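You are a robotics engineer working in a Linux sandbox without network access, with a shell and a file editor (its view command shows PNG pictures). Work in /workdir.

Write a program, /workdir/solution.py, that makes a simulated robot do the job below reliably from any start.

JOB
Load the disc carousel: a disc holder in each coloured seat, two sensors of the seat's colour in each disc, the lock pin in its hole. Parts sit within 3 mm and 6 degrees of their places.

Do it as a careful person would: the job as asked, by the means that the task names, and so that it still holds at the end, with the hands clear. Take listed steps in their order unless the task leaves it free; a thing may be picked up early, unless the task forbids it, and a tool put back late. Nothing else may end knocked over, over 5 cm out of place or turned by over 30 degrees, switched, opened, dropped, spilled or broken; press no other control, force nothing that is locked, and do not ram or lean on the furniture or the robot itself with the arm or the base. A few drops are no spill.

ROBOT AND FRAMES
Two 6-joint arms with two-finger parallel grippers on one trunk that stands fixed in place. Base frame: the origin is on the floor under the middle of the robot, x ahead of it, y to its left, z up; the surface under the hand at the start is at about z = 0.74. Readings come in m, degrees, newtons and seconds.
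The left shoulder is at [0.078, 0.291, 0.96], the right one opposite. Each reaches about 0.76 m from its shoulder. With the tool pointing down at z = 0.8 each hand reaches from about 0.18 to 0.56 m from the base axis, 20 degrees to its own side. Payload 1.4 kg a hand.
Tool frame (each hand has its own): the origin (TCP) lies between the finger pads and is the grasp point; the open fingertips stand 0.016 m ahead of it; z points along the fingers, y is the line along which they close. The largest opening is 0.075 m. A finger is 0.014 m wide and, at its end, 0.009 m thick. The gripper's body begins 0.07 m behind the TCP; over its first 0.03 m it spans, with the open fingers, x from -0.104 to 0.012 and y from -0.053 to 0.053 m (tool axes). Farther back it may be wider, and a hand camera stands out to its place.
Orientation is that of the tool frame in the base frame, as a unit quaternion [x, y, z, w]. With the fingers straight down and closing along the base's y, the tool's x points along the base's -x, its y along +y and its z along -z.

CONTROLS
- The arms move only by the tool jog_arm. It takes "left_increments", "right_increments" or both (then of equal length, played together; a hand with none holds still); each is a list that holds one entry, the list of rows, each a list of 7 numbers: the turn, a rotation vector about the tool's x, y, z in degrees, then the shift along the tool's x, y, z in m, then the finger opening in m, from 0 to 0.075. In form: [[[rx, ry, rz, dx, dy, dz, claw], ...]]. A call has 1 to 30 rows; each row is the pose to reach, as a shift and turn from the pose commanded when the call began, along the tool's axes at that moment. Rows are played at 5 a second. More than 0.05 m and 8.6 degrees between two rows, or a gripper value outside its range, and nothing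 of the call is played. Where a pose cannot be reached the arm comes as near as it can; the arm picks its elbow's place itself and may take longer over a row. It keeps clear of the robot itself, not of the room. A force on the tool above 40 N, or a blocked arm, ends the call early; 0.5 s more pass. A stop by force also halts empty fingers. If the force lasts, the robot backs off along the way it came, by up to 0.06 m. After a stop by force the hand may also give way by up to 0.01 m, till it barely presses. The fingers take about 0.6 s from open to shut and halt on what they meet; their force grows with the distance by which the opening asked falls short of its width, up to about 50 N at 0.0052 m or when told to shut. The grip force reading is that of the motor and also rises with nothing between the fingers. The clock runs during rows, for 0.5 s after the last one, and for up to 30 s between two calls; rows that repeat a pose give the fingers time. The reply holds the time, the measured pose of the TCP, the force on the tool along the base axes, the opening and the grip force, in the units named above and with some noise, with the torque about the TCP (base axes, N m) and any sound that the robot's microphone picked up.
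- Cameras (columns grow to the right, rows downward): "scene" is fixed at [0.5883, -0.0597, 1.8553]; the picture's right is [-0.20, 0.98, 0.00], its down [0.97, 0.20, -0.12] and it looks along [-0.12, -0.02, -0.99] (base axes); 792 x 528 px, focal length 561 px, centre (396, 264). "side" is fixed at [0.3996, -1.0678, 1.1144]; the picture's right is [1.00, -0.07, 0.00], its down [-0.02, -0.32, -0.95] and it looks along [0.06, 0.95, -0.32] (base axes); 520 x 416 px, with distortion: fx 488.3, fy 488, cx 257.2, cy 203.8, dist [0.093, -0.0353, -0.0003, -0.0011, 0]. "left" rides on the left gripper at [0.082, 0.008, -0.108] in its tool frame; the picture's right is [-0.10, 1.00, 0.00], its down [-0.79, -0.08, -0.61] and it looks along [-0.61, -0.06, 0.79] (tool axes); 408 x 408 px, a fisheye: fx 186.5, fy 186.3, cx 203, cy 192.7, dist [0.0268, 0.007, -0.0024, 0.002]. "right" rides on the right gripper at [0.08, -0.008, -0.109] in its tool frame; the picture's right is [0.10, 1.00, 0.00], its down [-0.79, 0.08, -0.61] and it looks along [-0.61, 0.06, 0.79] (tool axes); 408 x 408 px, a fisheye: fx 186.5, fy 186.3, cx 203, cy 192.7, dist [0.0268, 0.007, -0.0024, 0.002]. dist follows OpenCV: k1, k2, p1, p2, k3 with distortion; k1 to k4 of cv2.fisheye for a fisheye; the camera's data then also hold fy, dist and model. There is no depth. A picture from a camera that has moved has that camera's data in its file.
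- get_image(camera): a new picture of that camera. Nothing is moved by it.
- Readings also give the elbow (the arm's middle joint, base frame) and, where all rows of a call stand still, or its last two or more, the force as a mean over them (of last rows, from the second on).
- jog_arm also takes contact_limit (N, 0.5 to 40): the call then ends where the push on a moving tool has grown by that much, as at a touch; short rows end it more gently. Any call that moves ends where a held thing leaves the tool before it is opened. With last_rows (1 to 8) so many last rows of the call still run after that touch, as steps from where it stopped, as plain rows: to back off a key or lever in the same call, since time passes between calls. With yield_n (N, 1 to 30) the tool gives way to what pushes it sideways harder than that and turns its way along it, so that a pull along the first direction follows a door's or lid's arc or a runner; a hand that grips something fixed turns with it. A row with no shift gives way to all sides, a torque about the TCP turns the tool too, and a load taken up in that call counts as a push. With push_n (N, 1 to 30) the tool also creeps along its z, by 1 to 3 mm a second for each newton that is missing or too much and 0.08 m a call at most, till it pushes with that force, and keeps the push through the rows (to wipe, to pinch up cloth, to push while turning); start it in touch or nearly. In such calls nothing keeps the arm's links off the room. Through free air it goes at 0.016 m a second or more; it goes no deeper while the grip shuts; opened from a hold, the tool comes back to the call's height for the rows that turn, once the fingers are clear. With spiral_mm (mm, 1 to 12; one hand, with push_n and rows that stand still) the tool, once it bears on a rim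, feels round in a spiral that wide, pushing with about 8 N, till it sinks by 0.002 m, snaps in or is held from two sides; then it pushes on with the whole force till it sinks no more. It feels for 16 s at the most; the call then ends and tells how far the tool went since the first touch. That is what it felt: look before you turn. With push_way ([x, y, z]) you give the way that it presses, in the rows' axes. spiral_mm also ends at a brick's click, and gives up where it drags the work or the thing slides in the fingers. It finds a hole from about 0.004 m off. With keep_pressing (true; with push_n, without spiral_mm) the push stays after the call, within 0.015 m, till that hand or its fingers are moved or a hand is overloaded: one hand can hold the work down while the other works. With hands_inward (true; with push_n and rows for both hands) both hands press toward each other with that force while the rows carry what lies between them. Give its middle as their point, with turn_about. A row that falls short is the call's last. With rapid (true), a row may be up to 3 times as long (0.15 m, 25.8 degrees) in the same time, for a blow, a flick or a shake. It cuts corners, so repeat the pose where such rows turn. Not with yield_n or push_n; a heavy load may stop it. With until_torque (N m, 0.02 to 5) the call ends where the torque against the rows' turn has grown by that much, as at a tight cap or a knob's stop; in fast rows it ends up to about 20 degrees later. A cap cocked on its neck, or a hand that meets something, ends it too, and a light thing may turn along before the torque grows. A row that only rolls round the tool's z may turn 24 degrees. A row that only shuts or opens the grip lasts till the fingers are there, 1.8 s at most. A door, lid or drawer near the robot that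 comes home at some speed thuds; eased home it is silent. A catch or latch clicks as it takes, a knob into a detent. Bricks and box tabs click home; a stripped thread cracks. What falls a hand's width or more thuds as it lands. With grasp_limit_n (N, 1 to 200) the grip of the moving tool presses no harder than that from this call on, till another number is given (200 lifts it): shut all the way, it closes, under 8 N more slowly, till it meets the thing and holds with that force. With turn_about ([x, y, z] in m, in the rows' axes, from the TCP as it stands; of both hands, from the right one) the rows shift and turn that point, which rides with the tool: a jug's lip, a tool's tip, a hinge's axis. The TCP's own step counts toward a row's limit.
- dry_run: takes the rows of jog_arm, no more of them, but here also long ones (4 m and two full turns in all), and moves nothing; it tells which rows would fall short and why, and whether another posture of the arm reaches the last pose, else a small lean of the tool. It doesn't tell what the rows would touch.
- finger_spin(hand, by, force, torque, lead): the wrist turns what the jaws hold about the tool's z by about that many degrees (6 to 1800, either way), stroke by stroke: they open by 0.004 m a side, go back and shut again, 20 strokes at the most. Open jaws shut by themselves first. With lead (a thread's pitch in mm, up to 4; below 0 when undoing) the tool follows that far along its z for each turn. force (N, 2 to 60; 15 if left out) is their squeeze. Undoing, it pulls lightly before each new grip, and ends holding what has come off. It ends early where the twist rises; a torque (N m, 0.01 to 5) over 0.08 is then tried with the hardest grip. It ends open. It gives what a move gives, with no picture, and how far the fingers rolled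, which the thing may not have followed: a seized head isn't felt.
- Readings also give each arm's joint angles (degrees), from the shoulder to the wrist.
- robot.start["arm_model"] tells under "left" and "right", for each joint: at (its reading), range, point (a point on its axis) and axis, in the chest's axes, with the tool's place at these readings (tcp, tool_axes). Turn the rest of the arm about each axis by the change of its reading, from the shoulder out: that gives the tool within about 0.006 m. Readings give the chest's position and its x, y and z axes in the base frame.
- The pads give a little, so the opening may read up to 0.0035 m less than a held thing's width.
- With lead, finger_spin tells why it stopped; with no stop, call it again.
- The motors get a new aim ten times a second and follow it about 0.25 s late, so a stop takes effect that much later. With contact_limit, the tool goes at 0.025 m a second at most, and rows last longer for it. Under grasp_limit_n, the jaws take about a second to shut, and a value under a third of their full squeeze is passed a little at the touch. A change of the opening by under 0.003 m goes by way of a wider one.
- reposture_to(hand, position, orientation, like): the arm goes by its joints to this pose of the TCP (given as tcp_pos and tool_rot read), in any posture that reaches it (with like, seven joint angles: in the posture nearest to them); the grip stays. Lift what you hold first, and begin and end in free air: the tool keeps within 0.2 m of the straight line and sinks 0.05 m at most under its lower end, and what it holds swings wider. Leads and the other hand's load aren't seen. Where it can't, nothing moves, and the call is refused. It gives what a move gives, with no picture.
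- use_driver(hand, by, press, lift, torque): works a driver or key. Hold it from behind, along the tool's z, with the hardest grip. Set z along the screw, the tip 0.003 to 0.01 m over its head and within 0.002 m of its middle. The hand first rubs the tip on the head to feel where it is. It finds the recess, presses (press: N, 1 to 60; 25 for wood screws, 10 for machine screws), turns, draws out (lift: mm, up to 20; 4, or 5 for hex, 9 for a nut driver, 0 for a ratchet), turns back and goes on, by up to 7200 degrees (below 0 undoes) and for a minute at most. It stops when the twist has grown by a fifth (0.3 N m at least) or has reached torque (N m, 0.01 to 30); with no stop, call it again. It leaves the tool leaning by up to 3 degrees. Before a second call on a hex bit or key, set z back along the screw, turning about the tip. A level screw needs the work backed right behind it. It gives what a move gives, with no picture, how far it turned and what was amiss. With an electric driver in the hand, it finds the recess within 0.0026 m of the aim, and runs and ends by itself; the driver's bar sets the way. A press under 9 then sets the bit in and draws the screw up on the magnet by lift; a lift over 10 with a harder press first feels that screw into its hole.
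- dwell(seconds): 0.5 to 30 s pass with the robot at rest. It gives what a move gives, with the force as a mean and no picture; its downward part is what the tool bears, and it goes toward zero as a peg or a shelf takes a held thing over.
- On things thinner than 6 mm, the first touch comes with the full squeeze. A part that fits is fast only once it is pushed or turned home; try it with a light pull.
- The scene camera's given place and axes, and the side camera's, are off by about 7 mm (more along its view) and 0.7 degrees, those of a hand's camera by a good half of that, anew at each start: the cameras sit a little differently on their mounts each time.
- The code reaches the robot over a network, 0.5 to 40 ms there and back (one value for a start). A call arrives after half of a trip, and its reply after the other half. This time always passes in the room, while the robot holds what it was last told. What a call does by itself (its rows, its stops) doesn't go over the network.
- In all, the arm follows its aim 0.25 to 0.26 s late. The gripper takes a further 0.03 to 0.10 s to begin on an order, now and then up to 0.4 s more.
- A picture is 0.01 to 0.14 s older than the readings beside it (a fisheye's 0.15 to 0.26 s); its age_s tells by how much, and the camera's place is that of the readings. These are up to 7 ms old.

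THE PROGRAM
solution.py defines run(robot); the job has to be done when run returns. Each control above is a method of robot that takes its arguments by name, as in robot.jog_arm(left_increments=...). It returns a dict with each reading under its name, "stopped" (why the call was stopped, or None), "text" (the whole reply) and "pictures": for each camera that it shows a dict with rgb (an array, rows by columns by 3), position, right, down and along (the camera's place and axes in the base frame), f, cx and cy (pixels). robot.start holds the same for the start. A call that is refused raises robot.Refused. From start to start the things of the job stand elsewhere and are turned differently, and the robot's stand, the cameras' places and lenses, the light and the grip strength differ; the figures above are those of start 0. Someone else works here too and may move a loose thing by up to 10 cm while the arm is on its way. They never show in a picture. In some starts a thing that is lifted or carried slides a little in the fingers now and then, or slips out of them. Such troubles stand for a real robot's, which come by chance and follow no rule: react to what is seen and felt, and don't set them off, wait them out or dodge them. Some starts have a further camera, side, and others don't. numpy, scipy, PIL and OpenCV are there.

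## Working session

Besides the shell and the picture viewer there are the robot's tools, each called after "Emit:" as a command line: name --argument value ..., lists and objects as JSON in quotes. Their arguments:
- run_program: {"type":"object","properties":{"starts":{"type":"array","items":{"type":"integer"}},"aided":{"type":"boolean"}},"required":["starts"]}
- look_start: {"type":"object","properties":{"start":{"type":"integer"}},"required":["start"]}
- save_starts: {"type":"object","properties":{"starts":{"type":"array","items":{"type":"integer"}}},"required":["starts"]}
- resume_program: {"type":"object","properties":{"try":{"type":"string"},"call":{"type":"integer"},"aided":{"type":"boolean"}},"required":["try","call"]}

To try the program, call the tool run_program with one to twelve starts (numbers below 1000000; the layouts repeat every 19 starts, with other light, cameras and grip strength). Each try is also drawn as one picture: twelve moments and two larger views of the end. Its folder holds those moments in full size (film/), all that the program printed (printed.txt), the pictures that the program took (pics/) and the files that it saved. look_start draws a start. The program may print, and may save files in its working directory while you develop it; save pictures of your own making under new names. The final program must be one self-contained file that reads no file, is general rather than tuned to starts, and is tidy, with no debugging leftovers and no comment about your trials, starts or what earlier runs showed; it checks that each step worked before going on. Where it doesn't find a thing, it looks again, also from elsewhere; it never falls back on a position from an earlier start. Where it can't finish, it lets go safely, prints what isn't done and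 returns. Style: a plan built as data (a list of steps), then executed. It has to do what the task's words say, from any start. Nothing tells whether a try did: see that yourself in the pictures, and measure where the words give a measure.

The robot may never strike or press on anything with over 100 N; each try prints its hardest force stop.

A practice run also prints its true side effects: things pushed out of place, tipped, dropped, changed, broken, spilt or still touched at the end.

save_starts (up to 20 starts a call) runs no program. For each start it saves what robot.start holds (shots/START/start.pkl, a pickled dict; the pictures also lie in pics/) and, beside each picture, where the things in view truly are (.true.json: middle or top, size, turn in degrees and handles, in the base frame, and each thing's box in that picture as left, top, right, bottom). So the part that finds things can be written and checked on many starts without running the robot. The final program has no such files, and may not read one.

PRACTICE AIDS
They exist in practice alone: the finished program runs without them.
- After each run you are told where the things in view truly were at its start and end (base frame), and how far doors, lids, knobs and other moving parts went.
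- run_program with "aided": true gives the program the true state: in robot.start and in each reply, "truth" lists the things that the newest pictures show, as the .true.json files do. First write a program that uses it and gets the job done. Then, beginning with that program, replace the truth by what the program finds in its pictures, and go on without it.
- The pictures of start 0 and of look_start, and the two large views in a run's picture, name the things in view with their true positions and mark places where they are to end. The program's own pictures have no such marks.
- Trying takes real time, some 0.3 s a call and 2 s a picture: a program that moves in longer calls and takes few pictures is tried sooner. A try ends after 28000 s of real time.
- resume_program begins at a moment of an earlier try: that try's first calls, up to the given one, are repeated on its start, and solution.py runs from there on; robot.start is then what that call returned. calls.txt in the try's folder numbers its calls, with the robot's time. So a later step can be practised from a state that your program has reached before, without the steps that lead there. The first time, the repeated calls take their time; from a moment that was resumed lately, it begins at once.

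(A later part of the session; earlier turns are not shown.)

```bash
cd /workdir; cat src/p4_plan.py
```

```text
# ---------------------------------------------------------------- choosing grasps and ways

HEADINGS = np.arange(24) * 15 * DEG
TILTS = np.array([-40, -32, -24, -16, -8, 0, 8, 16, 22, 28, 33, 37, 41, 45, 50]) * DEG
HOVER, SPARE, DETOUR = 35 * MM, 7 * MM, 2.0
SEATED_TOP = PLATE_TOP + DISC_HEIGHT

# The tool's frame in the part's, the part's width there, and how little the grasp is liked.
Grasp = namedtuple("Grasp", "frame width cost")
# How far the fingers may be rolled and turned on a sensor, which they square up as they shut.
Skew = namedtuple("Skew", "turn widening cost")
SKEWS = [Skew(pose(turn(Z, yaw * DEG) @ turn(Y, roll * DEG)), (abs(roll) / 8 + abs(yaw) / 4) * MM,
              3 * bool(roll or yaw) + (abs(roll) + abs(yaw)) / 12)
         for yaw in (0, -16, 16) for roll in (0, -12, 12, -24, 24)]
# One carry: who takes which part, how, and to which frame; the last one ends in the part's place.
Leg = namedtuple("Leg", "arm part grasp skew goal last cost")


def holds_of(kind, upright, heading, tilt):
    """Where the pads may take a resting part from a heading: point, width there, and cost."""
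    across, (thin, wide) = abs(np.sin(heading)), 2 * kind.head.half
    centre = kind.grip_height * Z
    if not upright:
        low = MM * (5 + 7 * np.cos(tilt) + 6 * abs(np.sin(tilt))) * Z
        if across < 0.001:
            return [(low + 13 * MM * X + up * MM * Z, wide, up) for up in (0, 3)]
        return [(low + along * MM * Y, kind.height, 2 + abs(along) / 4) for along in (-9, 0, 9)
                if across > 0.999 and kind is SENSOR_KIND]
    if kind is PIN_KIND:
        return [(centre, wide, 0.0)]
    if kind is DISC_KIND:
        short = wide / 2 - DISC.flat if across > 0.999 else 0
        return [(centre - short / 2 * X + up * MM * Z, wide - short, up / 2) for up in (0, 4) if short or across < 0.72]
    if across > 0.999:
        return [(centre + MM * (along * Y + up * Z), thin, (abs(along) + up) / 6) for along in (-7, 0, 7) for up in (0, 7)]
    return [(centre + 6 * MM * Z, wide, 1.0)] if across < 0.001 else []


GRASPS = {(kind, upright): [Grasp(inverse(resting(kind, upright)) @ pose(axes, point - axes @ PAD),
                                  width, cost + (tilt / (28 * DEG)) ** 2)
                            for heading in HEADINGS for tilt, axes in zip(TILTS, pointing(heading, TILTS))
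                            for point, width, cost in holds_of(kind, upright, heading, tilt)]
          for kind in (DISC_KIND, SENSOR_KIND, PIN_KIND) for upright in (True, False)}


def skewed(grasp, skew):
    """A grasp as it is before the fingers shut."""
    pad = pose(position=moved(grasp.frame, PAD[None])[0])
    allowed = grasp.width < 15 * MM or not skew.cost
    return Grasp(pad @ skew.turn @ inverse(pad) @ grasp.frame, grasp.width + skew.widening,
                 grasp.cost + skew.cost if allowed else np.inf)


def twins(kind, frame):
    """The frames in which a part looks the same as in the given one."""
    yaws = {DISC_KIND: HEADINGS[:1], SENSOR_KIND: HEADINGS[::12], PIN_KIND: HEADINGS}[kind]
    return frame @ pose(turn(Z, yaws))


def nearest_twin(kind, frame, other):
    frames = twins(kind, frame)
    return frames[(frames[:, :3, :3] * other[:3, :3]).sum((1, 2)).argmax()]


def shortfall(value, enough, scale):
    return (np.maximum(enough - value, 0) / scale) ** 2


def poor_sight(part, eyes):
    """The cost of seeing a part at a flat angle, or only past the carousel's edge."""
    rays = unit(eyes - part.head)
    passing = part.head + rays / np.maximum(rays[:, 2:], 0.05) * max(SEATED_TOP - part.head[2], 0)
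    return shortfall(rays[:, 2], 0.6, 0.3) + 1.5 * (PLATE.gap(passing) < 0) * (part.head[2] < PLATE_TOP)


class Planner:
    """Chooses arm, grasp and way for a part, clear of everything else."""

    def __init__(self, arms, backdrop):
        self.arms, self.backdrop = arms, backdrop

    def clearance(self, arm, tools, opening, parts):
        """How far the hand stays from anything at each of some tool frames."""
        opening, obstacles = min(opening, WIDEST), STATION + [part.obstacle for part in parts]
        hand = hand_points(opening, arm.mount)
        points = moved(tools, hand)
        x, y, z = np.moveaxis(points, -1, 0)
        card = 0.87 * (np.interp(y, *self.backdrop, left=9, right=9) - x + np.minimum(z, 0.3) / 1.8)
        return np.min([np.minimum(z + 6 * MM, card).min(1),
                       least_gaps(points, obstacles), finger_gaps(tools, opening, obstacles),
                       least_gaps(moved(arm.chain.forward(arm.reach(tools)[0]), hand), [TRUNK])], 0)

    def costs(self, arm, frames, grasps, parts, exactness=1.0):
        """For each frame of a part and each grasp: the cost of the arm being there.

        A nearly straight arm is unsteady, which matters the more, the more exact it has to be.
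        """
        tools = frames[:, None] @ np.array([grasp.frame for grasp in grasps])
        joints, margins = arm.reach(tools)
        margins = np.minimum(margins, arm.reach(lifted(tools, exactness * 12 * MM))[1])
        widths = np.array([grasp.width for grasp in grasps])
        costs = (shortfall(margins, 10 * DEG, 7 * DEG) + shortfall(joints[..., 2], 42 * DEG, 8 * DEG)
                 + exactness * shortfall(joints[..., 2], 58 * DEG, 30 * DEG))
        costs[margins < 2 * DEG] = np.inf
        for width in set(widths):
            chosen = np.isfinite(costs) & (widths == width)
            if chosen.any():
                gaps = self.clearance(arm, tools[chosen], width + SPARE, parts)
                narrowness = shortfall(gaps, 12 * MM, 7 * MM) + shortfall(gaps, 4 * MM, 2 * MM)
                costs[chosen] += np.where(gaps > -2 * MM, narrowness, np.inf)
        return costs

    def takes(self, part, others):
        """For each arm and grasp: the least cost of picking a part up, and the skew for that."""
        costs = []
        for skew in SKEWS if part.kind is SENSOR_KIND and part.upright else SKEWS[:1]:
            grasps = [skewed(grasp, skew) for grasp in GRASPS[part.kind, part.upright]]
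            tools = part.frame @ np.array([grasp.frame for grasp in grasps])
            costs.append(np.array([self.costs(arm, part.frame[None], grasps, others)[0]
                                   + poor_sight(part, (tools @ arm.mount)[:, :3, 3]) for arm in self.arms])
                         + [grasp.cost for grasp in grasps])
            for arm, tool in part.failures:
                apart = np.linalg.norm(steps_of(inverse(tool) @ tools)[:, 3:], axis=1)
                costs[-1][self.arms.index(arm)] += 5 * np.exp(-apart / (20 * DEG))
            if costs[0].min() < SKEWS[1].cost:
                break
        return np.min(costs, 0), np.argmin(costs, 0)

    def spots(self, arms, kind, upright, others):
        """Frames at free places on the table, by place and yaw, in which a part may be set down."""
        grid = box_points((-120, -300, 0), (240, 300, 0), (25, 41, 1))
        gaps = np.min([section.gap(moved(inverse(frame), grid))
                       for section, frame, _ in STATION + [other.obstacle for other in others]]
                      + [np.interp(grid[:, 1], *self.backdrop) - grid[:, 0]], 0)
        gaps -= (kind.bulk if upright else FALLEN).half.max()
        stretch = np.array([np.linalg.norm((grid - arm.shoulder)[:, :2], axis=1) for arm in arms])
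        merit = np.minimum(gaps, 45 * MM) * 3 - np.maximum(np.abs(stretch - 0.36).max(0), 0.06)
        merit[gaps < 10 * MM] = -np.inf
        spots = []
        while len(spots) < 6 and np.isfinite(merit.max()):
            spots.append(grid[merit.argmax()])
            merit[np.linalg.norm(grid - spots[-1], axis=1) < 40 * MM] = -np.inf
        return pose(turn(Z, HEADINGS), np.array(spots)[:, None]) @ resting(kind, upright)

    def parking(self, leg, parts):
        """The best frame in which to set a part down again as it was taken."""
        frames = np.concatenate(self.spots([leg.arm], leg.part.kind, leg.part.upright, parts))
        return frames[self.costs(leg.arm, frames, [leg.grasp], parts).argmin()]

    def legs(self, part, goal, parts, detour=DETOUR, later=()):
        """Ways to carry a part on: to its goal, or else to a spot from which that is easier.

        A lying part has to be stood on the table first, and before that to lie flat on it.
        The later parts will be on the carousel by the time a part is fetched from its spot.
        """
        others = [other for other in parts if other is not part]
        kind, grasps = part.kind, GRASPS[part.kind, part.upright]
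        goals = twins(kind, goal)
        if not part.upright:
            goals = np.concatenate([frames for arm in self.arms for frames in self.spots([arm], kind, True, others)[:3]])
        takes, skews = self.takes(part, others)
        puts = np.array([self.costs(arm, goals, grasps, others, 3.0 if part.upright else 1.0) for arm in self.arms])
        direct = takes[:, None] + puts + (0 if part.upright or part.on_table else np.inf)
        a, g, k = np.unravel_index(direct.argmin(), direct.shape)
        legs = [Leg(self.arms[a], part, grasps[k], SKEWS[skews[a, k]], goals[g], part.upright, direct.min())]
        onward = puts.min(1) + [grasp.cost for grasp in grasps]
        bounds = takes.min(1)[:, None] + onward.min(1) + detour
        for a, b in sorted(np.ndindex(bounds.shape), key=lambda pair: bounds[pair]):
            if bounds[a, b] >= min(leg.cost for leg in legs):
                break
            firsts, seconds = np.argsort(takes[a])[:16], np.argsort(onward[b])[:16]
            for frames in self.spots([self.arms[a], self.arms[b]], kind, part.upright, others):
                down = self.costs(self.arms[a], frames, [grasps[k] for k in firsts], others)
                up = self.costs(self.arms[b], frames, [grasps[k] for k in seconds], others + list(later))
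                total = takes[a, firsts] + down + (up + onward[b, seconds]).min(1)[:, None] + detour
                y, k = np.unravel_index(total.argmin(), total.shape)
                legs.append(Leg(self.arms[a], part, grasps[firsts[k]], SKEWS[skews[a, firsts[k]]],
                                frames[y], False, total.min()))
        return [leg for leg in legs if np.isfinite(leg.cost)]
```

```bash
cd /workdir; cat src/p5_job.py
```

```text
# ---------------------------------------------------------------- the job

@dataclass(eq=False)
class Step:
    """Fits one part: at a frame on the carousel, or on the part of an earlier step, so deep."""
    name: str
    colour: str
    holder: str
    frame: np.ndarray
    depth: float


DISC_STEPS = [Step(f"disc holder in the {seat} seat", "black", None, frame, SEAT_DEPTH) for seat, frame in SEATS.items()]
SENSOR_STEPS = [Step(f"{seat} sensor in the {slot} slot", seat, f"disc holder in the {seat} seat", frame, SLOT_DEPTH)
                for seat in ("green", "blue", "purple", "red", "yellow") for slot, frame in SLOTS.items()]
PIN_STEP = Step("lock pin in its hole", "orange", None, LOCK, LOCK_DEPTH)
STEPS = [*DISC_STEPS, *SENSOR_STEPS, PIN_STEP]

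# The plan: a method of Job and its arguments. A stage ends with an inspection of the carousel.
PLAN = [("survey",), ("make_room",), ("stage", DISC_STEPS), ("stage", DISC_STEPS + SENSOR_STEPS), ("stage", STEPS)]

# Places to look from: x, y towards the arm's own side, z; turn to that side, tilt; opening.
SURVEY = [((-0.10, 0.08, 0.21), 0, 0, 75), ((-0.09, -0.04, 0.17), 65, 5, 75), ((0.0, 0.0, 0.17), 0, 30, 45),
          ((0.0, 0.10, 0.17), -70, 5, 15), ((0.10, 0.22, 0.17), -85, 15, 75), ((-0.08, 0.36, 0.21), 0, 0, 75)]
TABLE_AREA = np.array([(-0.26, -0.62), (0.32, 0.62)])
TOUR = box_points((-120, -480, 0), (140, 480, 0), (2, 5, 1))

# Leeways of a pose: aside, in height, in angle.
ROUGH, CLOSE, FINE = (1.5 * MM, 2.5 * MM, 1.2 * DEG), (MM, 1.5 * MM, 1.2 * DEG), (0.5 * MM, 1.5 * MM, 1.2 * DEG)
POISE, SHAKE = 3.5 * MM, 3 * MM
# At the most: tries at a hole, carries for a step, rounds of a stage, tours of the table.
TRIES, LEGS, ROUNDS, TOURS = 8, 12, 2, 2


def nominal(step):
    """The part of a step, at its place on the carousel."""
    holder = [nominal(other).frame for other in STEPS if other.name == step.holder]
    return Part(step.colour, holder[0] @ step.frame if holder else step.frame)


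def resting_spread(view, part, aside, up, yaw):
    """The spread of a resting part, less what only its seeming size could tell."""
    sizes = np.array([aside, aside, up])
    blind = unit((part.head - view.frame[:3, 3]) / sizes)
    spread = np.diag([*sizes, 0, 0, 0 if part.kind is PIN_KIND and part.upright else yaw])
    spread[:3, :3] -= np.outer(sizes * blind, blind)
    return np.kron(np.eye(2), part.frame[:3, :3].T) @ spread


def held_spread(held, eye):
    """The spread of a part between the fingers. Only a disc is large enough to show its distance."""
    spread = np.zeros((6, 6))
    if held.kind is DISC_KIND:
        spread = np.diag([2 * MM, MM, 2 * MM, 0.3 * DEG, 2 * DEG, 2 * DEG])
    else:
        spread[:3, 0] = 2 * MM * unit(np.cross(Y, held.head - eye))
    return np.kron(np.eye(2), held.frame[:3, :3].T) @ spread


def rise(view, disc):
    """How much higher than thought a disc on the carousel is, by its size in a close view."""
    _, fit = fit_part(view, view.hidden, disc.colour, disc.frame, [2 * MM] * 3 + [0, 0, DEG], (4, 3, 2, 1.5), True)
    return fit.steps[2]


def squared(frame, grasp, kind):
    """A part's frame in the tool's once the fingers have shut on it: centred and square between them."""
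    pad = pose(position=PAD)
    offset = steps_of(inverse(pad) @ frame @ grasp.frame @ pad)
    return pad @ nudge(offset * (1, 0, 1, 0, 1, kind is DISC_KIND)) @ inverse(grasp.frame @ pad)


class Search:
    """Where a held part has to seem to be when it truly is at its hole, after the tries that missed."""

    def __init__(self, doubt):
        draws = np.random.default_rng(0).standard_t(4, (3000, 4))
        self.places = 0.45 * MM * draws[:, :3] + draws[:, 3:] * doubt
        self.odds = np.ones(len(draws))

    def chances(self, aims):
        """The chance that a try at each aim goes in, for each of the places."""
        apart = np.linalg.norm((self.places - aims[..., None, :])[..., :2], axis=-1)
        return 0.9 / (1 + (apart / (1.1 * MM)) ** 6)

    def aim(self):
        best = self.places[(self.chances(self.places[:600]) @ self.odds).argmax()]
        return np.average(self.places, 0, self.chances(best) * self.odds)

    def missed(self, aim):
        """A try came to rest on the rim at this place."""
        level = np.exp(-((aim[2] + 0.3 * MM - self.places[:, 2]) / MM) ** 2)
        self.odds = self.odds * (1 - self.chances(aim)) * (0.03 + level)


class Job:
    def __init__(self, robot):
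        self.robot, self.loose, self.fitted = robot, [], {}
        self.tours, self.carries = TOURS, Counter()
        self.arms = [Arm(robot, side) for side in ("left", "right")]
        self.planner = self.scene_frame = None

    @property
    def parts(self):
        return self.loose + list(self.fitted.values())

    def others(self, part):
        return [other for other in self.parts if other is not part]

    def missing(self):
        return [colour for colour, sort in SORTS.items() if sum(part.colour == colour for part in self.parts) < sort.count]

    def place_of(self, step):
        return self.fitted[step.holder].frame @ step.frame if step.holder else step.frame

    def park(self, but=None):
        for arm in self.arms:
            if arm is not but:
                arm.park()

    def attempt(self, action, *arguments):
        """Do something that may go wrong; tells whether it worked."""
        try:
            action(*arguments)
        except (Trouble, self.robot.Refused) as trouble:
            print(trouble)
            return False
        return True

    # ---- looking

    def scene_picture(self):
        self.park()
        return self.robot.get_image(camera="scene")["pictures"]["scene"]

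    def scene_view(self):
        view = View(self.scene_picture(), self.scene_frame)
        view.hidden |= view.cover([solid for arm in self.arms for solid in arm.solids()])
        return view

    def look(self, arm):
        return arm.look(self.fitted.values())

    def looks_at(self, place):
        """Views of a place from above, from three sides."""
        arm = min(self.arms, key=lambda arm: np.linalg.norm((arm.shoulder - place)[:2]))
        aside = np.cross(unit((place - arm.shoulder) * (1, 1, 0)), Z)
        self.park(but=arm)
        for side in (0, 1, -1):
            tool = arm.station(place * (1, 1, 0) + 0.07 * side * aside + 0.165 * Z, 45 * DEG * side)
            if self.planner.clearance(arm, tool[None], WIDEST, self.parts)[0] > 5 * MM:
                arm.travel(tool)
                yield self.look(arm)

    def survey(self):
        """Find the carousel, calibrate both arms on it, and find the parts."""
        view, carousel = next(filter(None, (locate_carousel(self.scene_picture()) for _ in range(3))), (None, None))
        if view is None:
            raise Trouble("the carousel isn't in sight")
        for arm in self.arms:
            arm.model.carousel = carousel
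        self.scene_frame = view.frame
        scene = self.scene_view()
        self.planner = Planner(self.arms, find_backdrop(scene))
        self.take_stock(scene, (0, 0), 1.0)
        for arm in self.arms:
            views = []
            for (x, y, z), turned, tilt, opening in SURVEY:
                arm.opening = opening * MM
                arm.travel(arm.station(np.array([x, y * arm.outward, z]), turned * arm.outward * DEG, tilt * DEG))
                views.append(self.look(arm))
            arm.find_fingers(views)
            arm.park()
            for view in views:
                self.take_stock(view, view.frame[:2, 3], 0.25)

    def carousel_cover(self, view):
        return view.cover([PLATE.prism(PLATE_BOTTOM, RING_TOP), *(part.solid for part in self.fitted.values())])

    def take_stock(self, view, centre, half):
        """Bring the standing parts up to date with what a view shows of a square of the table."""
        low, high = np.clip([np.subtract(centre, half), np.add(centre, half)], *TABLE_AREA)
        fallen = [part for part in self.loose if not (part.upright and part.on_table)]
        hidden = view.hidden | self.carousel_cover(view) | view.cover([part.solid for part in fallen])
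        table = table_colour(view, hidden)
        self.loose = [part for part in self.loose
                      if np.abs(part.frame[:2, 3] - centre).max() > half or not vanished(view, hidden, table, part)]
        for new in sorted(find_parts(view, hidden, table, low, high), key=lambda part: -part.match):
            if new.match < 0.55:
                break
            old = min(filter(new.may_be, self.loose), key=new.distance, default=None)
            if old is None:
                self.loose.append(new)
            elif old not in fallen and old.view is not view and new.merit > 0.8 * old.merit:
                old.frame = nearest_twin(new.kind, new.frame, old.frame)
                old.colour, old.error, old.match, old.view = new.colour, new.error, new.match, view

    def hunt(self, place, colours):
        """Look for parts of some colours round a place, however they lie and on whatever."""
        views = list(self.looks_at(place))
        low, high = np.clip([place[:2] - 0.18, place[:2] + 0.18], *TABLE_AREA)
        tables = [table_colour(view, view.hidden | self.carousel_cover(view)) for view in views]
        for colour in colours if len(views) > 1 else ():
            known = [part.solid for part in self.parts if colour == "black" or part.kind is not DISC_KIND]
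            known += [solid for seat in SEATS if similar(colour, seat) for solid in ring_solids(seat)]
            sights = [(view, view.hidden | view.cover(known), table) for view, table in zip(views, tables)]
            obstacles = STATION + [part.obstacle for part in self.parts]
            found = [examine_stray(sights, colour, head, obstacles) for head in find_blobs(sights, colour, low, high)]
            if any(part.match > 0.55 for part in found):
                self.loose.append(max(found, key=lambda part: part.match))

    def seek(self):
        """Look for missing parts with the scene camera, and then all over the table."""
        if self.missing():
            self.take_stock(self.scene_view(), (0, 0), 1.0)
        if self.missing() and self.tours:
            for place in sorted(TOUR, key=np.linalg.norm):
                self.attempt(self.hunt, place, self.missing())
                if not self.missing():
                    return
            self.tours -= 1

    def refit(self, view, part, spread, hidden, seated=False, reaches=(5, 3, 2, 1.5)):
        """Fit a part's frame anew to a view."""
        frame, fit = fit_part(view, hidden, part.colour, part.frame, spread, reaches, seated)
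        if fit.matched >= 8:
            part.frame = frame
        return fit

    def confirm(self, view, part, aside, yaw, extra=(), least=0):
        """Fit a resting part to a view, past whatever stands before it; tells whether the view agrees."""
        eye = view.frame[:3, 3]
        nearer = [other for other in self.others(part)
                  if np.linalg.norm(other.head - eye) < np.linalg.norm(part.head - eye) and other.head[2] > part.head[2] - 15 * MM]
        hidden = view.hidden | view.cover([other.solid for other in [*nearer, *extra]])
        on_plate = part.head[2] > PLATE_TOP
        if not on_plate:
            hidden |= self.carousel_cover(view)
        up = aside / 1000 if on_plate else (0.7 if view.located else 1.5) * MM
        fit = self.refit(view, part, resting_spread(view, part, aside, up, yaw), hidden, on_plate)
        return fit.matched >= max(0.45 * fit.seen - 6, least)

    def sits(self, view, part, place):
        """Whether a view shows a part in its place on the carousel."""
        seen = self.confirm(view, part, 2 * MM, 3 * DEG, least=8)
        offset = steps_of(inverse(place) @ nearest_twin(part.kind, part.frame, place))
        return seen and np.linalg.norm(offset[:3]) < 2.8 * MM and (part.kind is PIN_KIND or abs(offset[5]) < 6 * DEG)

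    def shows(self, view, step):
        """Whether a view shows the part of a step in its place."""
        part = self.fitted[step.name]
        frame, sits = part.frame, self.sits(view, part, self.place_of(step))
        part.frame = frame
        return sits

    def inspect(self):
        """Strike off the fitted parts that no view shows in their places any more."""
        doubted = [step for step in STEPS if step.name in self.fitted]
        for step in doubted:
            for view in self.looks_at(nominal(step).head) if step in doubted else ():
                doubted = [other for other in doubted if not self.shows(view, other)]
                if step not in doubted:
                    break
        for step in STEPS:
            if step in doubted or step.holder not in (None, *self.fitted):
                self.fitted.pop(step.name, None)
        if doubted:
            raise Trouble("no longer in place: " + "; ".join(step.name for step in doubted))

    def sight(self, arm, holder=None):
        """Look, and fit the held part and the disc that it goes into; tells whether the part was found."""
        view = self.look(arm)
        if arm.width < 4 * MM:
            raise Trouble("the part has slipped out of the fingers")
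        part, slid = [Part(arm.held.colour, arm.tool @ arm.held.frame) for _ in range(2)]
        hidden = view.hidden if part.kind is DISC_KIND else view.border
        spread = held_spread(arm.held, arm.mount[:3, 3])
        fit = self.refit(view, part, spread, hidden)
        if fit.share < 0.7:
            wider = self.refit(view, slid, 2 * spread, hidden, reaches=(14, 10, 7, 5, 3, 2, 1.5))
            if wider.share > max(fit.share + 0.15, 0.55):
                part, fit = slid, wider
        arm.held.frame = inverse(arm.tool) @ part.frame
        if holder and not self.confirm(view, holder, 0.4 * MM, DEG, [part]):
            raise Trouble("the disc holder isn't in its seat")
        return fit.share > (0.35 if part.kind is DISC_KIND else 0.15)

    # ---- handling

    def opening(self, arm, tool, width, others):
        """The opening that leaves as much room outside the fingers as inside."""
        spares = np.array([5, 7, 10, 13, 16]) * MM
        gaps = [self.planner.clearance(arm, tool[None], width + spare, others)[0] for spare in spares]
        return min(width + spares[np.minimum(spares / 2, gaps).argmax()], WIDEST)

    def take(self, leg):
        """Shut the fingers on a part. On a lying one they reach down to whatever it lies on."""
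        def tool(height=0.0):
            return lifted(part.frame @ grasp.frame, height)

        def confirm(view):
            if not (part in self.loose and self.confirm(view, part, 2.5 * MM, 4 * DEG)):
                self.loose = [other for other in self.loose if other is not part]
                raise Trouble("the part isn't where it was")

        def cost():
            return self.planner.costs(arm, part.frame[None], [grasp], self.others(part)).item()

        arm, part, grasp = leg.arm, leg.part, skewed(leg.grasp, leg.skew)
        colour, planned = part.colour, cost()
        arm.opening = self.opening(arm, tool(), grasp.width, self.others(part))
        arm.travel(arm.within_reach(tool(HOVER + 15 * MM), 20 * MM))
        view = self.look(arm)
        self.take_stock(view, part.frame[:2, 3], 0.14)
        confirm(view)
        if part.colour != colour or cost() > 1.3 * planned + 2:
            raise Trouble("the part stands otherwise than planned")
        above, sink = part.kind.height - part.kind.grip_height + 12 * MM, 0 if part.upright else 3.5 * MM
        arm.line(arm.within_reach(tool(above)))
        confirm(self.look(arm))
        arm.settle(arm.within_reach(tool(above)), ROUGH)
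        arm.line(tool(-sink), 5 * MM)
        arm.settle(tool(-sink), CLOSE)
        confirm(self.look(arm))
        if arm.miss(tool())[2] > 5 * MM:
            raise Trouble("the hand doesn't get down to the part")
        held = inverse(arm.tool) @ part.frame
        arm.grip(0)
        self.loose.remove(part)
        if not -5 * MM < arm.width - leg.grasp.width < 2.5 * MM:
            arm.grip(grasp.width + SPARE)
            raise Trouble("the fingers missed the part")
        arm.held = Part(part.colour, squared(held, leg.grasp, part.kind))

    def lift(self, arm):
        """Raise a held part, keeping it away from the carousel's overhanging plate."""
        corners = moved(arm.tool, arm.held.solid)
        lack = 10 * MM - PLATE.gap(corners).min()
        if lack > 0 and corners[:, 2].min() < PLATE_BOTTOM / 2:
            arm.line(pose(position=5 * MM * Z + lack * unit(corners.mean(0) * (1, 1, 0))) @ arm.tool, 4 * MM)
            arm.line(arm.within_reach(lifted(arm.tool, 20 * MM)), 7 * MM)
        arm.line(arm.within_reach(lifted(arm.tool, HOVER)))

    def push(self, arm, height):
        """Press a held part down for as long as it sinks, and shake it where it stops short of its height zero."""
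        shake = 0.0
        for _ in range(8):
            before = height()
            arm.press(np.clip(before + 4 * MM, 2 * MM, 9 * MM), shake)
            stuck = before - height() < 1.5 * MM
            if height() < MM or stuck and shake:
                return
            shake = SHAKE if stuck else 0.0

    def insert(self, arm, goal, depth, holder):
        """Bring a held part home in a place of some depth; the goal is in the holder's frame, if any."""
        def tool(height, aim=np.zeros(3)):
            return pose(position=aim + height * Z) @ (holder.frame @ goal if holder else goal) @ inverse(held.frame)

        def offset():
            return arm.miss(tool(0), held.frame[:3, 3])

        def sight():
            if not self.sight(arm, holder):
                raise Trouble("the part has turned in the fingers")

        held = arm.held
        arm.travel(arm.within_reach(tool(depth + 22 * MM), 10 * MM))
        sight()
        arm.line(tool(depth + 6 * MM), 5 * MM)
        sight()
        ray = arm.tool[:3, :3] @ unit(held.head - arm.mount[:3, 3])
        search = Search(ray * (0.5 if held.kind is DISC_KIND else 1.5) * MM)
        for _ in range(TRIES):
            foot, aim = held.frame[:3, 3], search.aim()
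            arm.settle(tool(depth, aim), FINE if depth > SEAT_DEPTH else CLOSE, foot, POISE)
            arm.dip((offset() - aim)[2] - depth + 3.5 * MM, foot)
            touched = offset() - depth * Z
            self.push(arm, lambda: offset()[2])
            self.sight(arm, holder)
            height = offset()[2]
            if height < min(depth - 3.5 * MM, 4.5 * MM) + max(aim[2], 0):
                return
            if height > depth - 5 * MM:
                search.missed(np.r_[touched[:2], height - depth])
            arm.line(lifted(arm.tool, max(depth + aim[2] - height, 0) + POISE), 4 * MM)
        raise Trouble("the part doesn't go in")

    def release(self, arm, width, place):
        """Let go of a part that rests in a place, and draw back."""
        part = Part(arm.held.colour, levelled(arm.tool @ arm.held.frame, place))
        arm.grip(self.opening(arm, arm.tool, width, self.parts))
        arm.held = None
        arm.line(arm.within_reach(lifted(arm.tool, HOVER)), 7 * MM)
        return part

    def set_down(self, leg, place):
        """Set a held part on the table. One that lies there is left to be looked for anew."""
        def tool(height):
            return lifted(place, height) @ inverse(arm.held.frame)

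        arm = leg.arm
        arm.travel(arm.within_reach(tool(25 * MM), 10 * MM))
        self.sight(arm)
        arm.line(tool(8 * MM), 5 * MM)
        self.sight(arm)
        arm.settle(tool(5 * MM), ROUGH, arm.held.frame[:3, 3])
        arm.line(tool(-3.5 * MM), 4 * MM)
        self.sight(arm)
        part = self.release(arm, leg.grasp.width, place)
        if part.upright and self.confirm(self.look(arm), part, 2 * MM, 3 * DEG):
            self.loose.append(part)

    def carry(self, leg, step):
        """Carry a part one leg on."""
        arm = leg.arm
        self.park(but=arm)
        self.take(leg)
        self.lift(arm)
        if not leg.last:
            return self.set_down(leg, leg.goal)
        holder = self.fitted.get(step.holder)
        self.insert(arm, inverse(holder.frame) @ leg.goal if holder else leg.goal, step.depth, holder)
        part = self.release(arm, leg.grasp.width, leg.goal)
        view = self.look(arm)
        if not self.sits(view, part, self.place_of(step)) or part.kind is DISC_KIND and rise(view, part) > 1.7 * MM:
            raise Trouble("the part doesn't sit in its place")
        self.fitted[step.name] = part

    def transfer(self, leg, step=None):
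        """Carry a part. If that goes wrong, empty the hand safely and find out where the part is."""
        arm, count, grasped = leg.arm, len(self.parts), leg.part.frame @ leg.grasp.frame
        if not self.attempt(self.carry, leg, step):
            leg.part.failures += ((arm, grasped),)
        for _ in range(3):
            if arm.held and arm.width > 4 * MM:
                self.attempt(self.set_down, leg, self.planner.parking(leg, self.parts))
        arm.held = None
        if len(self.parts) < count:
            self.attempt(self.hunt, arm.tool[:3, 3], [leg.part.colour])
        self.attempt(self.seek)

    # ---- the plan's actions

    def make_room(self):
        """Move parts away that the loaded carousel would shut in."""
        self.attempt(self.seek)
        loaded = [nominal(step) for step in DISC_STEPS + SENSOR_STEPS]
        for part in [part for part in self.loose if part.kind is not DISC_KIND]:
            now, then = [self.planner.takes(part, self.others(part) + more)[0].min() for more in ([], loaded)]
            if then > now + 3 and part in self.loose:
                goal = next(nominal(step).frame for step in STEPS if step.colour == part.colour)
                legs = [leg for leg in self.planner.legs(part, goal, self.parts, -99, loaded) if not leg.last]
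                if legs:
                    self.transfer(min(legs, key=lambda leg: leg.cost))

    def fit(self, step):
        """Fit one part, in as many legs as it takes; a part that fell on something goes first."""
        while step.name not in self.fitted and step.holder in (None, *self.fitted) and self.carries[step.name] < LEGS:
            self.carries[step.name] += 1
            legs = [leg for part in self.loose if part.colour == step.colour
                    for leg in self.planner.legs(part, self.place_of(step), self.parts, DETOUR * self.carries[step.name])]
            if not legs:
                return
            self.transfer(min(legs, key=lambda leg: (leg.part.on_table, leg.cost)), step)

    def stage(self, steps):
        """Go through some steps until an inspection finds them all done."""
        for _ in range(ROUNDS):
            for step in steps:
                self.fit(step)
            if self.attempt(self.inspect) and all(step.name in self.fitted for step in steps):
                return
            self.attempt(self.seek)


def run(robot):
    job = Job(robot)
    for action, *arguments in PLAN:
        if not job.attempt(getattr(job, action), *arguments):
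            break
    for arm in job.arms:
        job.attempt(arm.park)
    undone = [step.name for step in STEPS if step.name not in job.fitted]
    print("Not done: " + "; ".join(undone) if undone else "The carousel is loaded and locked.")
```

```bash
cd /workdir; cat src/p3_arm.py
```

```text
# ---------------------------------------------------------------- arms

# With its elbow nearly straight an arm doesn't follow its commands.
LEAST_BEND = 22 * DEG


class Chain:
    """One arm's six joints in the base frame, as its motors read them."""

    JOINTS = [0, 1, 3, 4, 5, 6]
    UPRIGHT = np.array([0, 0, 90, 90, 90, 0]) * DEG

    def __init__(self, start, side):
        model = start["arm_model"][side]
        chest = pose(np.array(start["chest axes"]).T, start["chest position"])
        self.limits = np.radians(model["range"])[self.JOINTS]
        self.first = self.zero = np.radians(model["at"])[self.JOINTS]
        self.points = moved(chest, np.array(model["point"])[self.JOINTS])
        self.axes = unit(np.array(model["axis"])[self.JOINTS]) @ chest[:3, :3].T
        self.tool = chest @ pose(Rotation.from_matrix(np.array(model["tool_axes"]).T).as_matrix(), model["tcp"])
        self.tool, self.points, self.axes = self.links(self.UPRIGHT)
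        self.zero = self.UPRIGHT
        self.signs = np.sign(self.axes[range(6), [2, 1, 1, 1, 0, 2]])

    def links(self, joints):
        """The tool's frame, and each joint's point and axis."""
        frame, points, axes = pose(position=0 * joints[..., :3]), [], []
        for k, (point, axis) in enumerate(zip(self.points, self.axes)):
            points.append(frame[..., :3, :3] @ point + frame[..., :3, 3])
            axes.append(frame[..., :3, :3] @ axis)
            rotation = turn(axis, joints[..., k] - self.zero[k])
            frame = frame @ pose(rotation, point - rotation @ point)
        return frame @ self.tool, np.stack(points, -2), np.stack(axes, -2)

    def forward(self, joints):
        return self.links(joints)[0]

    def solve(self, tool):
        """The joints for tool frames."""
        def planar(vector):
            return vector[..., 0] - 1j * vector[..., 2]

        points = self.points
        rotation = tool[..., :3, :3] @ self.tool[:3, :3].T
        wrist_at_zero = np.r_[points[5, :2], points[4, 2]]
        wrist = tool[..., :3, 3] - rotation @ (self.tool[:3, 3] - wrist_at_zero) - points[0]
        swing = np.arctan2(wrist[..., 1], wrist[..., 0])
        rest = turn(Z, -swing) @ rotation
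        pitch = np.arctan2(rest[..., 0, 2], rest[..., 2, 2])
        lean = -np.arcsin(np.clip(rest[..., 1, 2], -1, 1))
        roll = np.arctan2(rest[..., 1, 0], rest[..., 1, 1])
        span = (np.hypot(wrist[..., 0], wrist[..., 1]) - 1j * wrist[..., 2] - planar(points[1] - points[0])
                - planar(wrist_at_zero - points[3]) * np.exp(1j * pitch))
        upper, fore = planar(points[2] - points[1]), planar(points[3] - points[2])
        bend = np.arccos(np.clip((abs(span) ** 2 - abs(upper) ** 2 - abs(fore) ** 2) / (2 * abs(upper * fore)), -1, 1))
        elbow = bend - np.angle(fore / upper)
        shoulder = np.angle(span / (upper + fore * np.exp(1j * elbow)))
        return self.UPRIGHT + self.signs * np.stack([swing, shoulder, elbow, pitch - shoulder - elbow, lean, roll], -1)

    def weight(self, joints):
        """The torque of the arm's own weight on each joint, roughly."""
        tool, points, axes = self.links(joints)
        centres = [(points[..., k, :] + points[..., k + 1, :]) / 2 for k in (1, 2, 3)]
        centres += [points[..., 5, :], tool[..., :3, :3] @ (-0.044, 0, -0.09) + tool[..., :3, 3]]
        torques = np.zeros(joints.shape)
        for link, (centre, mass) in enumerate(zip(centres, (1.2, 1.0, 0.45, 0.4, 0.6)), 1):
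            levers = np.cross(centre[..., None, :] - points, -9.81 * mass * Z)
            torques += (axes * levers).sum(-1) * (np.arange(6) <= link)
        return torques


class Calibration:
    """Where an arm's camera truly is for given readings, learnt from views of the seats."""

    # Six numbers each: base, joint offsets, sag per N m, play by weight, play by motion, camera.
    MEAN = np.array([[0, 0, 0, 0, 0, 0], [0, 0, 0, 0, 0, 0], [0, 0.05, 0.07, 0.4, 0.65, 0],
                     [0, 0, 0, 0.15, 0.05, 0], [0.14, 0.07, 0.03, 0.03, 0.08, 0.04], [0, 0, 0, 0, 0, 0]]) * DEG
    SPREAD = np.array([[25 * MM, 25 * MM, 8 * MM, 0.3 * DEG, 0.3 * DEG, 2.5 * DEG],
                       np.array([0, 2, 2, 2, 2, 2]) * DEG, np.array([0, 0.05, 0.08, 0.25, 0.4, 0]) * DEG,
                       np.array([0, 0, 0, 0.15, 0.1, 0]) * DEG, np.full(6, 0.05 * DEG),
                       [5 * MM, 5 * MM, 5 * MM, 0.8 * DEG, 0.8 * DEG, 0.8 * DEG]])
    SCATTER = np.array([0.35 * MM] * 3 + [0.07 * DEG] * 3)

    def __init__(self, chain, mount, carousel):
        self.chain, self.mount, self.carousel = chain, mount, carousel
        self.state, self.covariance, self.views = np.zeros(36), np.eye(36), []

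    def terms(self, state):
        return np.moveaxis(self.MEAN + self.SPREAD * state.reshape(state.shape[:-1] + (6, 6)), -2, 0)

    @property
    def play(self):
        return np.maximum(self.terms(self.state)[4], 0.01 * DEG)

    def ends(self, terms):
        """The base frame in the carousel's, and the camera's frame in the tool's."""
        shoulder = pose(position=self.chain.points[0])
        return inverse(self.carousel) @ shoulder @ nudge(terms[0]) @ inverse(shoulder), self.mount @ nudge(terms[5])

    def droop(self, joints, terms):
        weight = self.chain.weight(joints)
        return terms[1] + terms[2] * weight + terms[3] * np.tanh(weight / 0.1)

    def camera(self, joints, slack, state=None):
        terms = self.terms(self.state if state is None else state)
        base, eye = self.ends(terms)
        return base @ self.chain.forward(joints + self.droop(joints, terms) - terms[4] * slack) @ eye

    def joints(self, cameras):
        """The readings for camera frames, and how far they stay from a limit or a straight elbow."""
        terms = self.terms(self.state)
        base, eye = self.ends(terms)
        true = self.chain.solve(inverse(base) @ cameras @ inverse(eye))
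        joints = true - self.droop(true - terms[1], terms)
        room = np.minimum(joints - self.chain.limits[:, 0], self.chain.limits[:, 1] - joints).min(-1)
        return joints, np.minimum(room, (np.minimum(true[..., 2], joints[..., 2]) - LEAST_BEND) / 2)

    def misses(self, joints, slack, cameras):
        """How far the model is from camera frames, and the slopes of that."""
        states = self.state + np.vstack([np.zeros(36), 1e-4 * np.eye(36)])
        misses = steps_of(inverse(cameras) @ self.camera(joints, slack, states[:, None]))
        return misses[0], np.moveaxis(misses[1:] - misses[0], 0, -1) / 1e-4

    def spread(self, joints, slack):
        """The square root of the camera frame's covariance."""
        slopes = self.misses(joints[None], slack[None], self.camera(joints, slack)[None])[1][0]
        return np.linalg.cholesky(slopes @ self.covariance @ slopes.T + np.diag((1.5 * self.SCATTER) ** 2))

    def learn(self, joints, slack, camera, information):
        noise = np.linalg.inv(information + np.eye(6)) + np.diag(self.SCATTER ** 2)
        self.views.append((joints, slack, camera, np.linalg.inv(np.linalg.cholesky(noise))))
        joints, slack, cameras, whiten = map(np.array, zip(*self.views))
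        for _ in range(3):
            misses, slopes = self.misses(joints, slack, cameras)
            misses, slopes = (whiten @ misses[..., None])[..., 0], whiten @ slopes
            trust = np.ones(len(misses))
            if len(misses) > 6:
                trust = (1 + (misses ** 2).sum(1) / 25) ** -0.5
            misses, slopes = (misses * trust[:, None]).ravel(), (slopes * trust[:, None, None]).reshape(-1, 36)
            self.covariance = np.linalg.inv(slopes.T @ slopes + np.eye(36))
            self.state = self.state - self.covariance @ (slopes.T @ misses + self.state)


# The height at which a hand crosses the table, and its greatest distance from the shoulder then.
CRUISE, SWING = 0.18, 0.5


class Arm:
    """One arm with its gripper and camera. Its tool frames are true ones, in the carousel's frame."""

    # A moving joint trails its command by FRICTION, give or take JUMP. On turning back,
    # that changes by STICK for each degree.
    FRICTION = np.array([0.25, 0.8, 0.22, 0.36, 0.5, 0.44]) * DEG
    JUMP = np.array([0.03, 0.17, 0.15, 0.17, 0.22, 0.12]) * DEG
    STICK = np.array([1.2, 8.0, 3.0, 4.0, 5.0, 5.0])
    # A joint at rest starts to move at about this lead, and a small step errs by STEP_ERROR.
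    BREAKAWAY = np.array([0.39, 1.1, 0.52, 0.52, 0.6, 0.5]) * DEG
    STEP_ERROR = np.array([0.06, 0.14, 0.16, 0.12, 0.09, 0.09]) * DEG
    SUBSETS = np.indices((2,) * 6).reshape(6, -1).T

    def __init__(self, robot, side):
        self.robot, self.side = robot, side
        self.outward = 1 if side == "left" else -1
        self.chain = Chain(robot.start, side)
        self.joints = self.command = self.chain.first
        self.slack, self.breakaway = np.zeros(6), np.array([self.BREAKAWAY] * 2)
        self.opening, self.width = WIDEST, robot.start[side + "_width"]
        self.mount = inverse(self.chain.forward(self.joints)) @ camera_pose(robot.start["pictures"][side])
        self.model = Calibration(self.chain, self.mount, standing(0, 0, TABLE_HEIGHT))
        self.trim, self.parked, self.held = np.eye(4), False, None

    @property
    def tool(self):
        return self.trim @ self.model.camera(self.joints, self.slack) @ inverse(self.mount)

    @property
    def shoulder(self):
        return moved(inverse(self.model.carousel), self.chain.points[:1])[0]

    def reach(self, tools):
        """The joints for tool frames, and their margins."""
        return self.model.joints(inverse(self.trim) @ tools @ self.mount)

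    def solids(self):
        """The whole arm, generously, as convex solids."""
        tool, points, _ = self.chain.links(self.joints)
        cube = box_points((-65,) * 3, (65,) * 3, (2, 2, 2))
        links = [np.vstack([points[a] + cube, points[b] + cube]) for a, b in ((0, 2), (2, 3), (3, 5))]
        hand = moved(tool, box_points((-130, -80, -150), (130, 80, 40), (2, 2, 2)))
        return [moved(inverse(self.model.carousel), solid) for solid in links + [hand]]

    def note(self, joints):
        self.slack = np.clip(self.slack + (joints - self.joints) / self.model.play, -1, 1)
        self.joints = joints

    def read(self, reply):
        """Take the joints from a reply: its angles, refined by its finer reading of the tool."""
        joints = np.radians(reply[self.side + "_joint angles"])[Chain.JOINTS]
        told = pose(Rotation.from_quat(reply[self.side + "_tool_rot"]).as_matrix(), reply[self.side + "_tcp_pos"])
        misses = steps_of(inverse(told) @ self.chain.forward(joints + np.vstack([np.zeros(6), 1e-6 * np.eye(6)])))
        misses = misses / np.array([0.06 * MM] * 3 + [0.05 * DEG] * 3)
        slopes = (misses[1:] - misses[0]) / 1e-6
        self.note(joints - np.linalg.solve(slopes @ slopes.T + np.eye(6) / (0.04 * DEG) ** 2, slopes @ misses[0]))
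        self.width = reply[self.side + "_width"]

    def send(self, commands):
        """Play joint commands, a row each, with more rows between those that lie far apart."""
        rows, commands = [], np.clip(commands, *(self.chain.limits + (DEG / 2, -DEG / 2)).T)
        commands[:, 2] = np.maximum(commands[:, 2], LEAST_BEND - 2 * DEG)
        for start, end in zip([self.command, *commands], commands):
            for count in range(1, 200):
                frames = self.chain.forward(np.linspace(start, end, count + 1))
                steps = steps_of(inverse(frames[:-1]) @ frames[1:])
                if max(np.linalg.norm(steps[:, :3], axis=1).max() / 0.04,
                       np.linalg.norm(steps[:, 3:], axis=1).max() / (8.2 * DEG),
                       np.abs(end - start)[:3].max() / count / (6 * DEG)) < 1:
                    break
            rows.extend(np.linspace(start, end, count + 1)[1:])
        for first in range(0, len(rows), 30):
            batch = np.array(rows[first:first + 30])
            steps = steps_of(inverse(self.chain.forward(self.command)) @ self.chain.forward(batch))
            table = np.c_[steps[:, 3:] / DEG, steps[:, :3], np.full(len(batch), self.opening)]
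            reply = self.robot.jog_arm(**{self.side + "_increments": [table.tolist()]})
            self.command = batch[-1]
            self.read(reply)
            short = "".join(str(reply[name]) for name in reply if name.startswith(self.side + " hand out of reach"))
            if reply["stopped"] or str(len(batch)) in re.findall(r"\d+", short.split("(")[0]):
                self.command = self.joints
                self.rest()
                raise Trouble(f"the {self.side} arm was stopped: {reply['stopped'] or short}")
        return reply

    def rest(self):
        """Make the arm's aim the place where it is; rows only ever tell it changes of its aim."""
        tool = self.chain.forward(self.joints)
        try:
            reply = self.robot.reposture_to(hand=self.side, position=tool[:3, 3].tolist(),
                                            orientation=Rotation.from_matrix(tool[:3, :3]).as_quat().tolist(),
                                            like=np.insert(self.joints / DEG, 2, 0).tolist())
        except self.robot.Refused:
            return
        self.command = self.joints
        self.read(reply)
        if reply["stopped"]:
            self.command = self.joints

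    def follow(self, path):
        """Move along joint waypoints, leading each joint by its play and its friction."""
        play, most = self.model.play, self.FRICTION + 2 * self.JUMP
        joints, slack, lag, commands = self.joints, self.slack, np.clip(self.command - self.joints, -most, most), []
        for goal in path:
            travel = goal - (joints - play * slack)
            moving = np.abs(travel) > self.JUMP / 2
            slack = np.where(moving, np.sign(travel), slack)
            step = np.where(moving, goal + play * slack - joints, 0)
            limit = np.maximum(self.FRICTION, np.sign(step) * lag - np.abs(step) / 2)
            lag = np.where(moving, np.clip(lag + self.STICK * step, -limit, limit), lag)
            joints = joints + step
            commands.append(joints + lag)
        return self.send(commands + commands[-1:])

    def line(self, goal, step=10 * MM):
        """Move the tool straight to a frame, by about one step a row."""
        start = self.tool
        change = steps_of(inverse(start) @ goal)
        count = max(1, round(np.linalg.norm(change[:3]) / step))
        path, margins = self.reach(start @ nudge(np.arange(1, count + 1)[:, None] / count * change))
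        if margins.min() < -DEG:
            raise Trouble(f"the {self.side} arm can't reach")
        return self.follow(path)

    def within_reach(self, tool, pull=0.0, margin=2 * DEG):
        """The frame itself or, tilted or drawn towards the shoulder, the nearest that can be reached."""
        outward = unit((tool[:3, 3] - self.shoulder) * (1, 1, 0))
        tilts, pulls = [grid.ravel() for grid in np.meshgrid(np.arange(-24, 31) * DEG, np.linspace(0, pull, 21))]
        frames = pose(turn(np.cross(outward, Z), tilts) @ tool[:3, :3], tool[:3, 3] - pulls[:, None] * outward)
        lack = np.maximum(margin - self.reach(frames)[1], 0)
        return frames[np.argmin(np.abs(tilts) + 5 * pulls + 20 * lack)]

    def travel(self, goal):
        """Rise, swing over everything and come down to a frame."""
        def upright(frame):
            rise = max(CRUISE - frame[2, 3], 0)
            heights = np.linspace(0, rise, 1 + int(np.ceil(rise / (25 * MM))))[1:]
            return [frame] + [self.within_reach(lifted(frame, height), height / 3, 4 * DEG) for height in heights]

        up, down = self.reach(np.array(upright(self.tool)))[0], self.reach(np.array(upright(goal)))[0]
        count = int(np.abs(down[-1] - up[-1]).max() / (20 * DEG)) + 2
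        over = []
        for joints in np.linspace(up[-1], down[-1], count + 1)[1:-1]:
            frame = self.model.camera(joints, np.zeros(6)) @ inverse(self.mount)
            frame = lifted(frame, max(CRUISE - frame[2, 3], 0))
            offset = (frame[:3, 3] - self.shoulder) * (1, 1, 0)
            frame[:3, 3] -= unit(offset) * max(np.linalg.norm(offset) - SWING, 0)
            over.append(self.reach(self.within_reach(frame, 0.05, 4 * DEG))[0])
        self.parked = False
        self.follow([*up[1:], up[-1], *over, down[-1], *down[::-1]])
        self.rest()

    def station(self, position, turned=0.0, tilt=0.0):
        """A frame to look or wait from, near a position, turned from the shoulder's bearing."""
        offset = (position - self.shoulder)[:2]
        bearing, distance = np.arctan2(offset[1], offset[0]), np.linalg.norm(offset)
        place = self.shoulder[:2] + offset * np.clip(distance, 0.28, 0.58) / distance
        return self.within_reach(pose(pointing(bearing + turned, tilt), (*place, position[2])), 0.15, 4 * DEG)

    def park(self):
        if not self.parked:
            aside = self.model.carousel[:3, :3].T @ (0.12, 0.26 * self.outward, 0)
            self.travel(self.station(self.shoulder * (1, 1, 0) + aside + 0.23 * Z))
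            self.parked = True

    def miss(self, goal, point=PAD):
        """How far a point of the tool is from where it is at a frame."""
        return (moved(self.tool, point[None]) - moved(goal, point[None]))[0]

    def inch(self, steps, rows=1):
        """Turn joints by small steps: a short lead breaks their friction, then all are left at ease."""
        start, way = self.joints, np.sign(steps)
        end = start + steps + self.model.play * (way - self.slack) * np.abs(way)
        lead = way * self.breakaway[(way > 0).astype(int), range(6)]
        self.send([*(np.linspace(start, end, rows + 1)[1:] + lead), end + lead, end])
        return (end - self.joints) * way

    def slopes(self, goal, point):
        """How far a point of the tool and its axes are from a goal, and how each joint changes that."""
        probes = self.joints - self.model.play * self.slack + np.vstack([np.zeros(6), 1e-5 * np.eye(6)])
        tools = self.trim @ self.model.camera(probes, 0) @ inverse(self.mount)
        misses = np.c_[moved(tools, point[None])[:, 0] - moved(goal, point[None]),
                       steps_of(tools @ inverse(goal))[:, 3:]]
        return misses[0], (misses[1:] - misses[0]) / 1e-5

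    def dip(self, drop, point=PAD):
        """Lower a point of the tool by the shoulder alone: its arc is exact, as the other joints stick."""
        self.inch(np.eye(6)[1] * -drop / self.slopes(self.tool, point)[1][1, 2], rows=2)

    def settle(self, goal, leeway, point=PAD, over=0.0, rounds=8):
        """Bring a point of the tool to its goal, within a leeway aside, in height and in angle.

        With over, it stays that high over the goal, at the place from which a dip leads there.
        Every joint that moves adds its own error, so as few are moved as will do.
        """
        leeway = np.repeat(leeway, (2, 1, 3))
        for _ in range(rounds):
            miss, slopes = self.slopes(goal, point)
            if over:
                arc = slopes[1] / slopes[1, 2] - np.eye(6)[2]
                miss, slopes = miss - miss[2] * arc - over * np.eye(6)[2], slopes - slopes[:, 2:3] * arc
            miss, slopes = miss / leeway, slopes / leeway
            if max(np.linalg.norm(miss[:2]), abs(miss[2]), np.linalg.norm(miss[3:])) < 1:
                return True
            steps = -miss @ np.linalg.pinv(self.SUBSETS[1:, :, None] * slopes)
            steps /= np.maximum(np.abs(steps).max(1, keepdims=True) / (1.5 * DEG), 1)
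            errors = (self.STEP_ERROR ** 2 * self.SUBSETS[1:] + (steps / 6) ** 2) @ (slopes ** 2).sum(1)
            step = (steps * self.SUBSETS[1:])[(((miss + steps @ slopes) ** 2).sum(1) + errors).argmin()]
            shortfalls = self.inch(step)
            learnt = self.breakaway + np.array([step < 0, step > 0]) * shortfalls / 4
            self.breakaway = np.clip(learnt, 0.4 * self.BREAKAWAY, 2 * self.BREAKAWAY)
        return False

    def press(self, drop, shake=0.0):
        """Press straight down; shaking to and fro lets a part slip off a ledge."""
        sways = turn(Z, np.arange(9) * 160 * DEG) @ (shake * X) if shake else np.zeros((0, 3))
        offsets = np.vstack([-drop / 2 * Z, np.repeat(sways, 2, 0) - drop * Z, -drop * Z])
        self.follow(self.reach(pose(position=offsets) @ self.tool)[0])

    def grip(self, opening):
        self.opening = float(np.clip(opening, 0, WIDEST))
        return self.send([self.command])

    def look(self, fitted):
        """Take a picture, and fit the camera's frame to the seats that show in it."""
        self.send([self.joints] * 2)
        picture = self.robot.get_image(camera=self.side)["pictures"][self.side]
        view = View(picture, self.model.camera(self.joints, self.slack))
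        spread = self.model.spread(self.joints, self.slack)
        tool = view.frame @ inverse(self.mount)
        view.hidden = view.border | cv2.dilate(view.cover(hand_solids(tool, self.width)), np.ones((3, 3)))
        hidden = view.hidden | view.cover([part.solid for part in fitted])
        if self.held:
            hidden |= view.cover([moved(tool, self.held.solid)])
        guess, reaches = view.frame, (4, 3, 2, 1.5)
        if len(self.model.views) < 4:
            view.frame = guess = inverse(find_seats(view, (0, 0), (0.2, 0.2), [0.0])) @ guess
            reaches = (10, 8, 6) + reaches
        sight = (view, hidden, lambda steps: inverse(guess @ nudge(steps)), seat_edges)
        fit = fit_edges([sight], spread, reaches)
        view.located = fit.matched > 25 and fit.share > 0.55
        if view.located:
            view.frame = guess @ nudge(fit.steps)
            self.model.learn(self.joints, self.slack, view.frame, fit.information)
        else:
            view.frame = self.model.camera(self.joints, self.slack)
        self.trim = view.frame @ inverse(self.model.camera(self.joints, self.slack))
        view.width, view.fit = self.width, fit
        return view

    def find_fingers(self, views):
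        """Fit the camera's place on the hand to the fingers' outline."""
        sights = [(view, view.border, lambda steps: inverse(self.model.mount @ nudge(steps)),
                   lambda eye, view=view: finger_edges(view.width)) for view in views]
        fit = fit_edges(sights, np.array([5 * MM] * 3 + [0.3 * DEG] * 3), (14, 10, 7, 5, 3, 2, 1.5))
        if fit.share < 0.5:
            raise Trouble(f"the {self.side} camera doesn't show the fingers")
        self.mount = self.model.mount @ nudge(fit.steps)
        return fit
```

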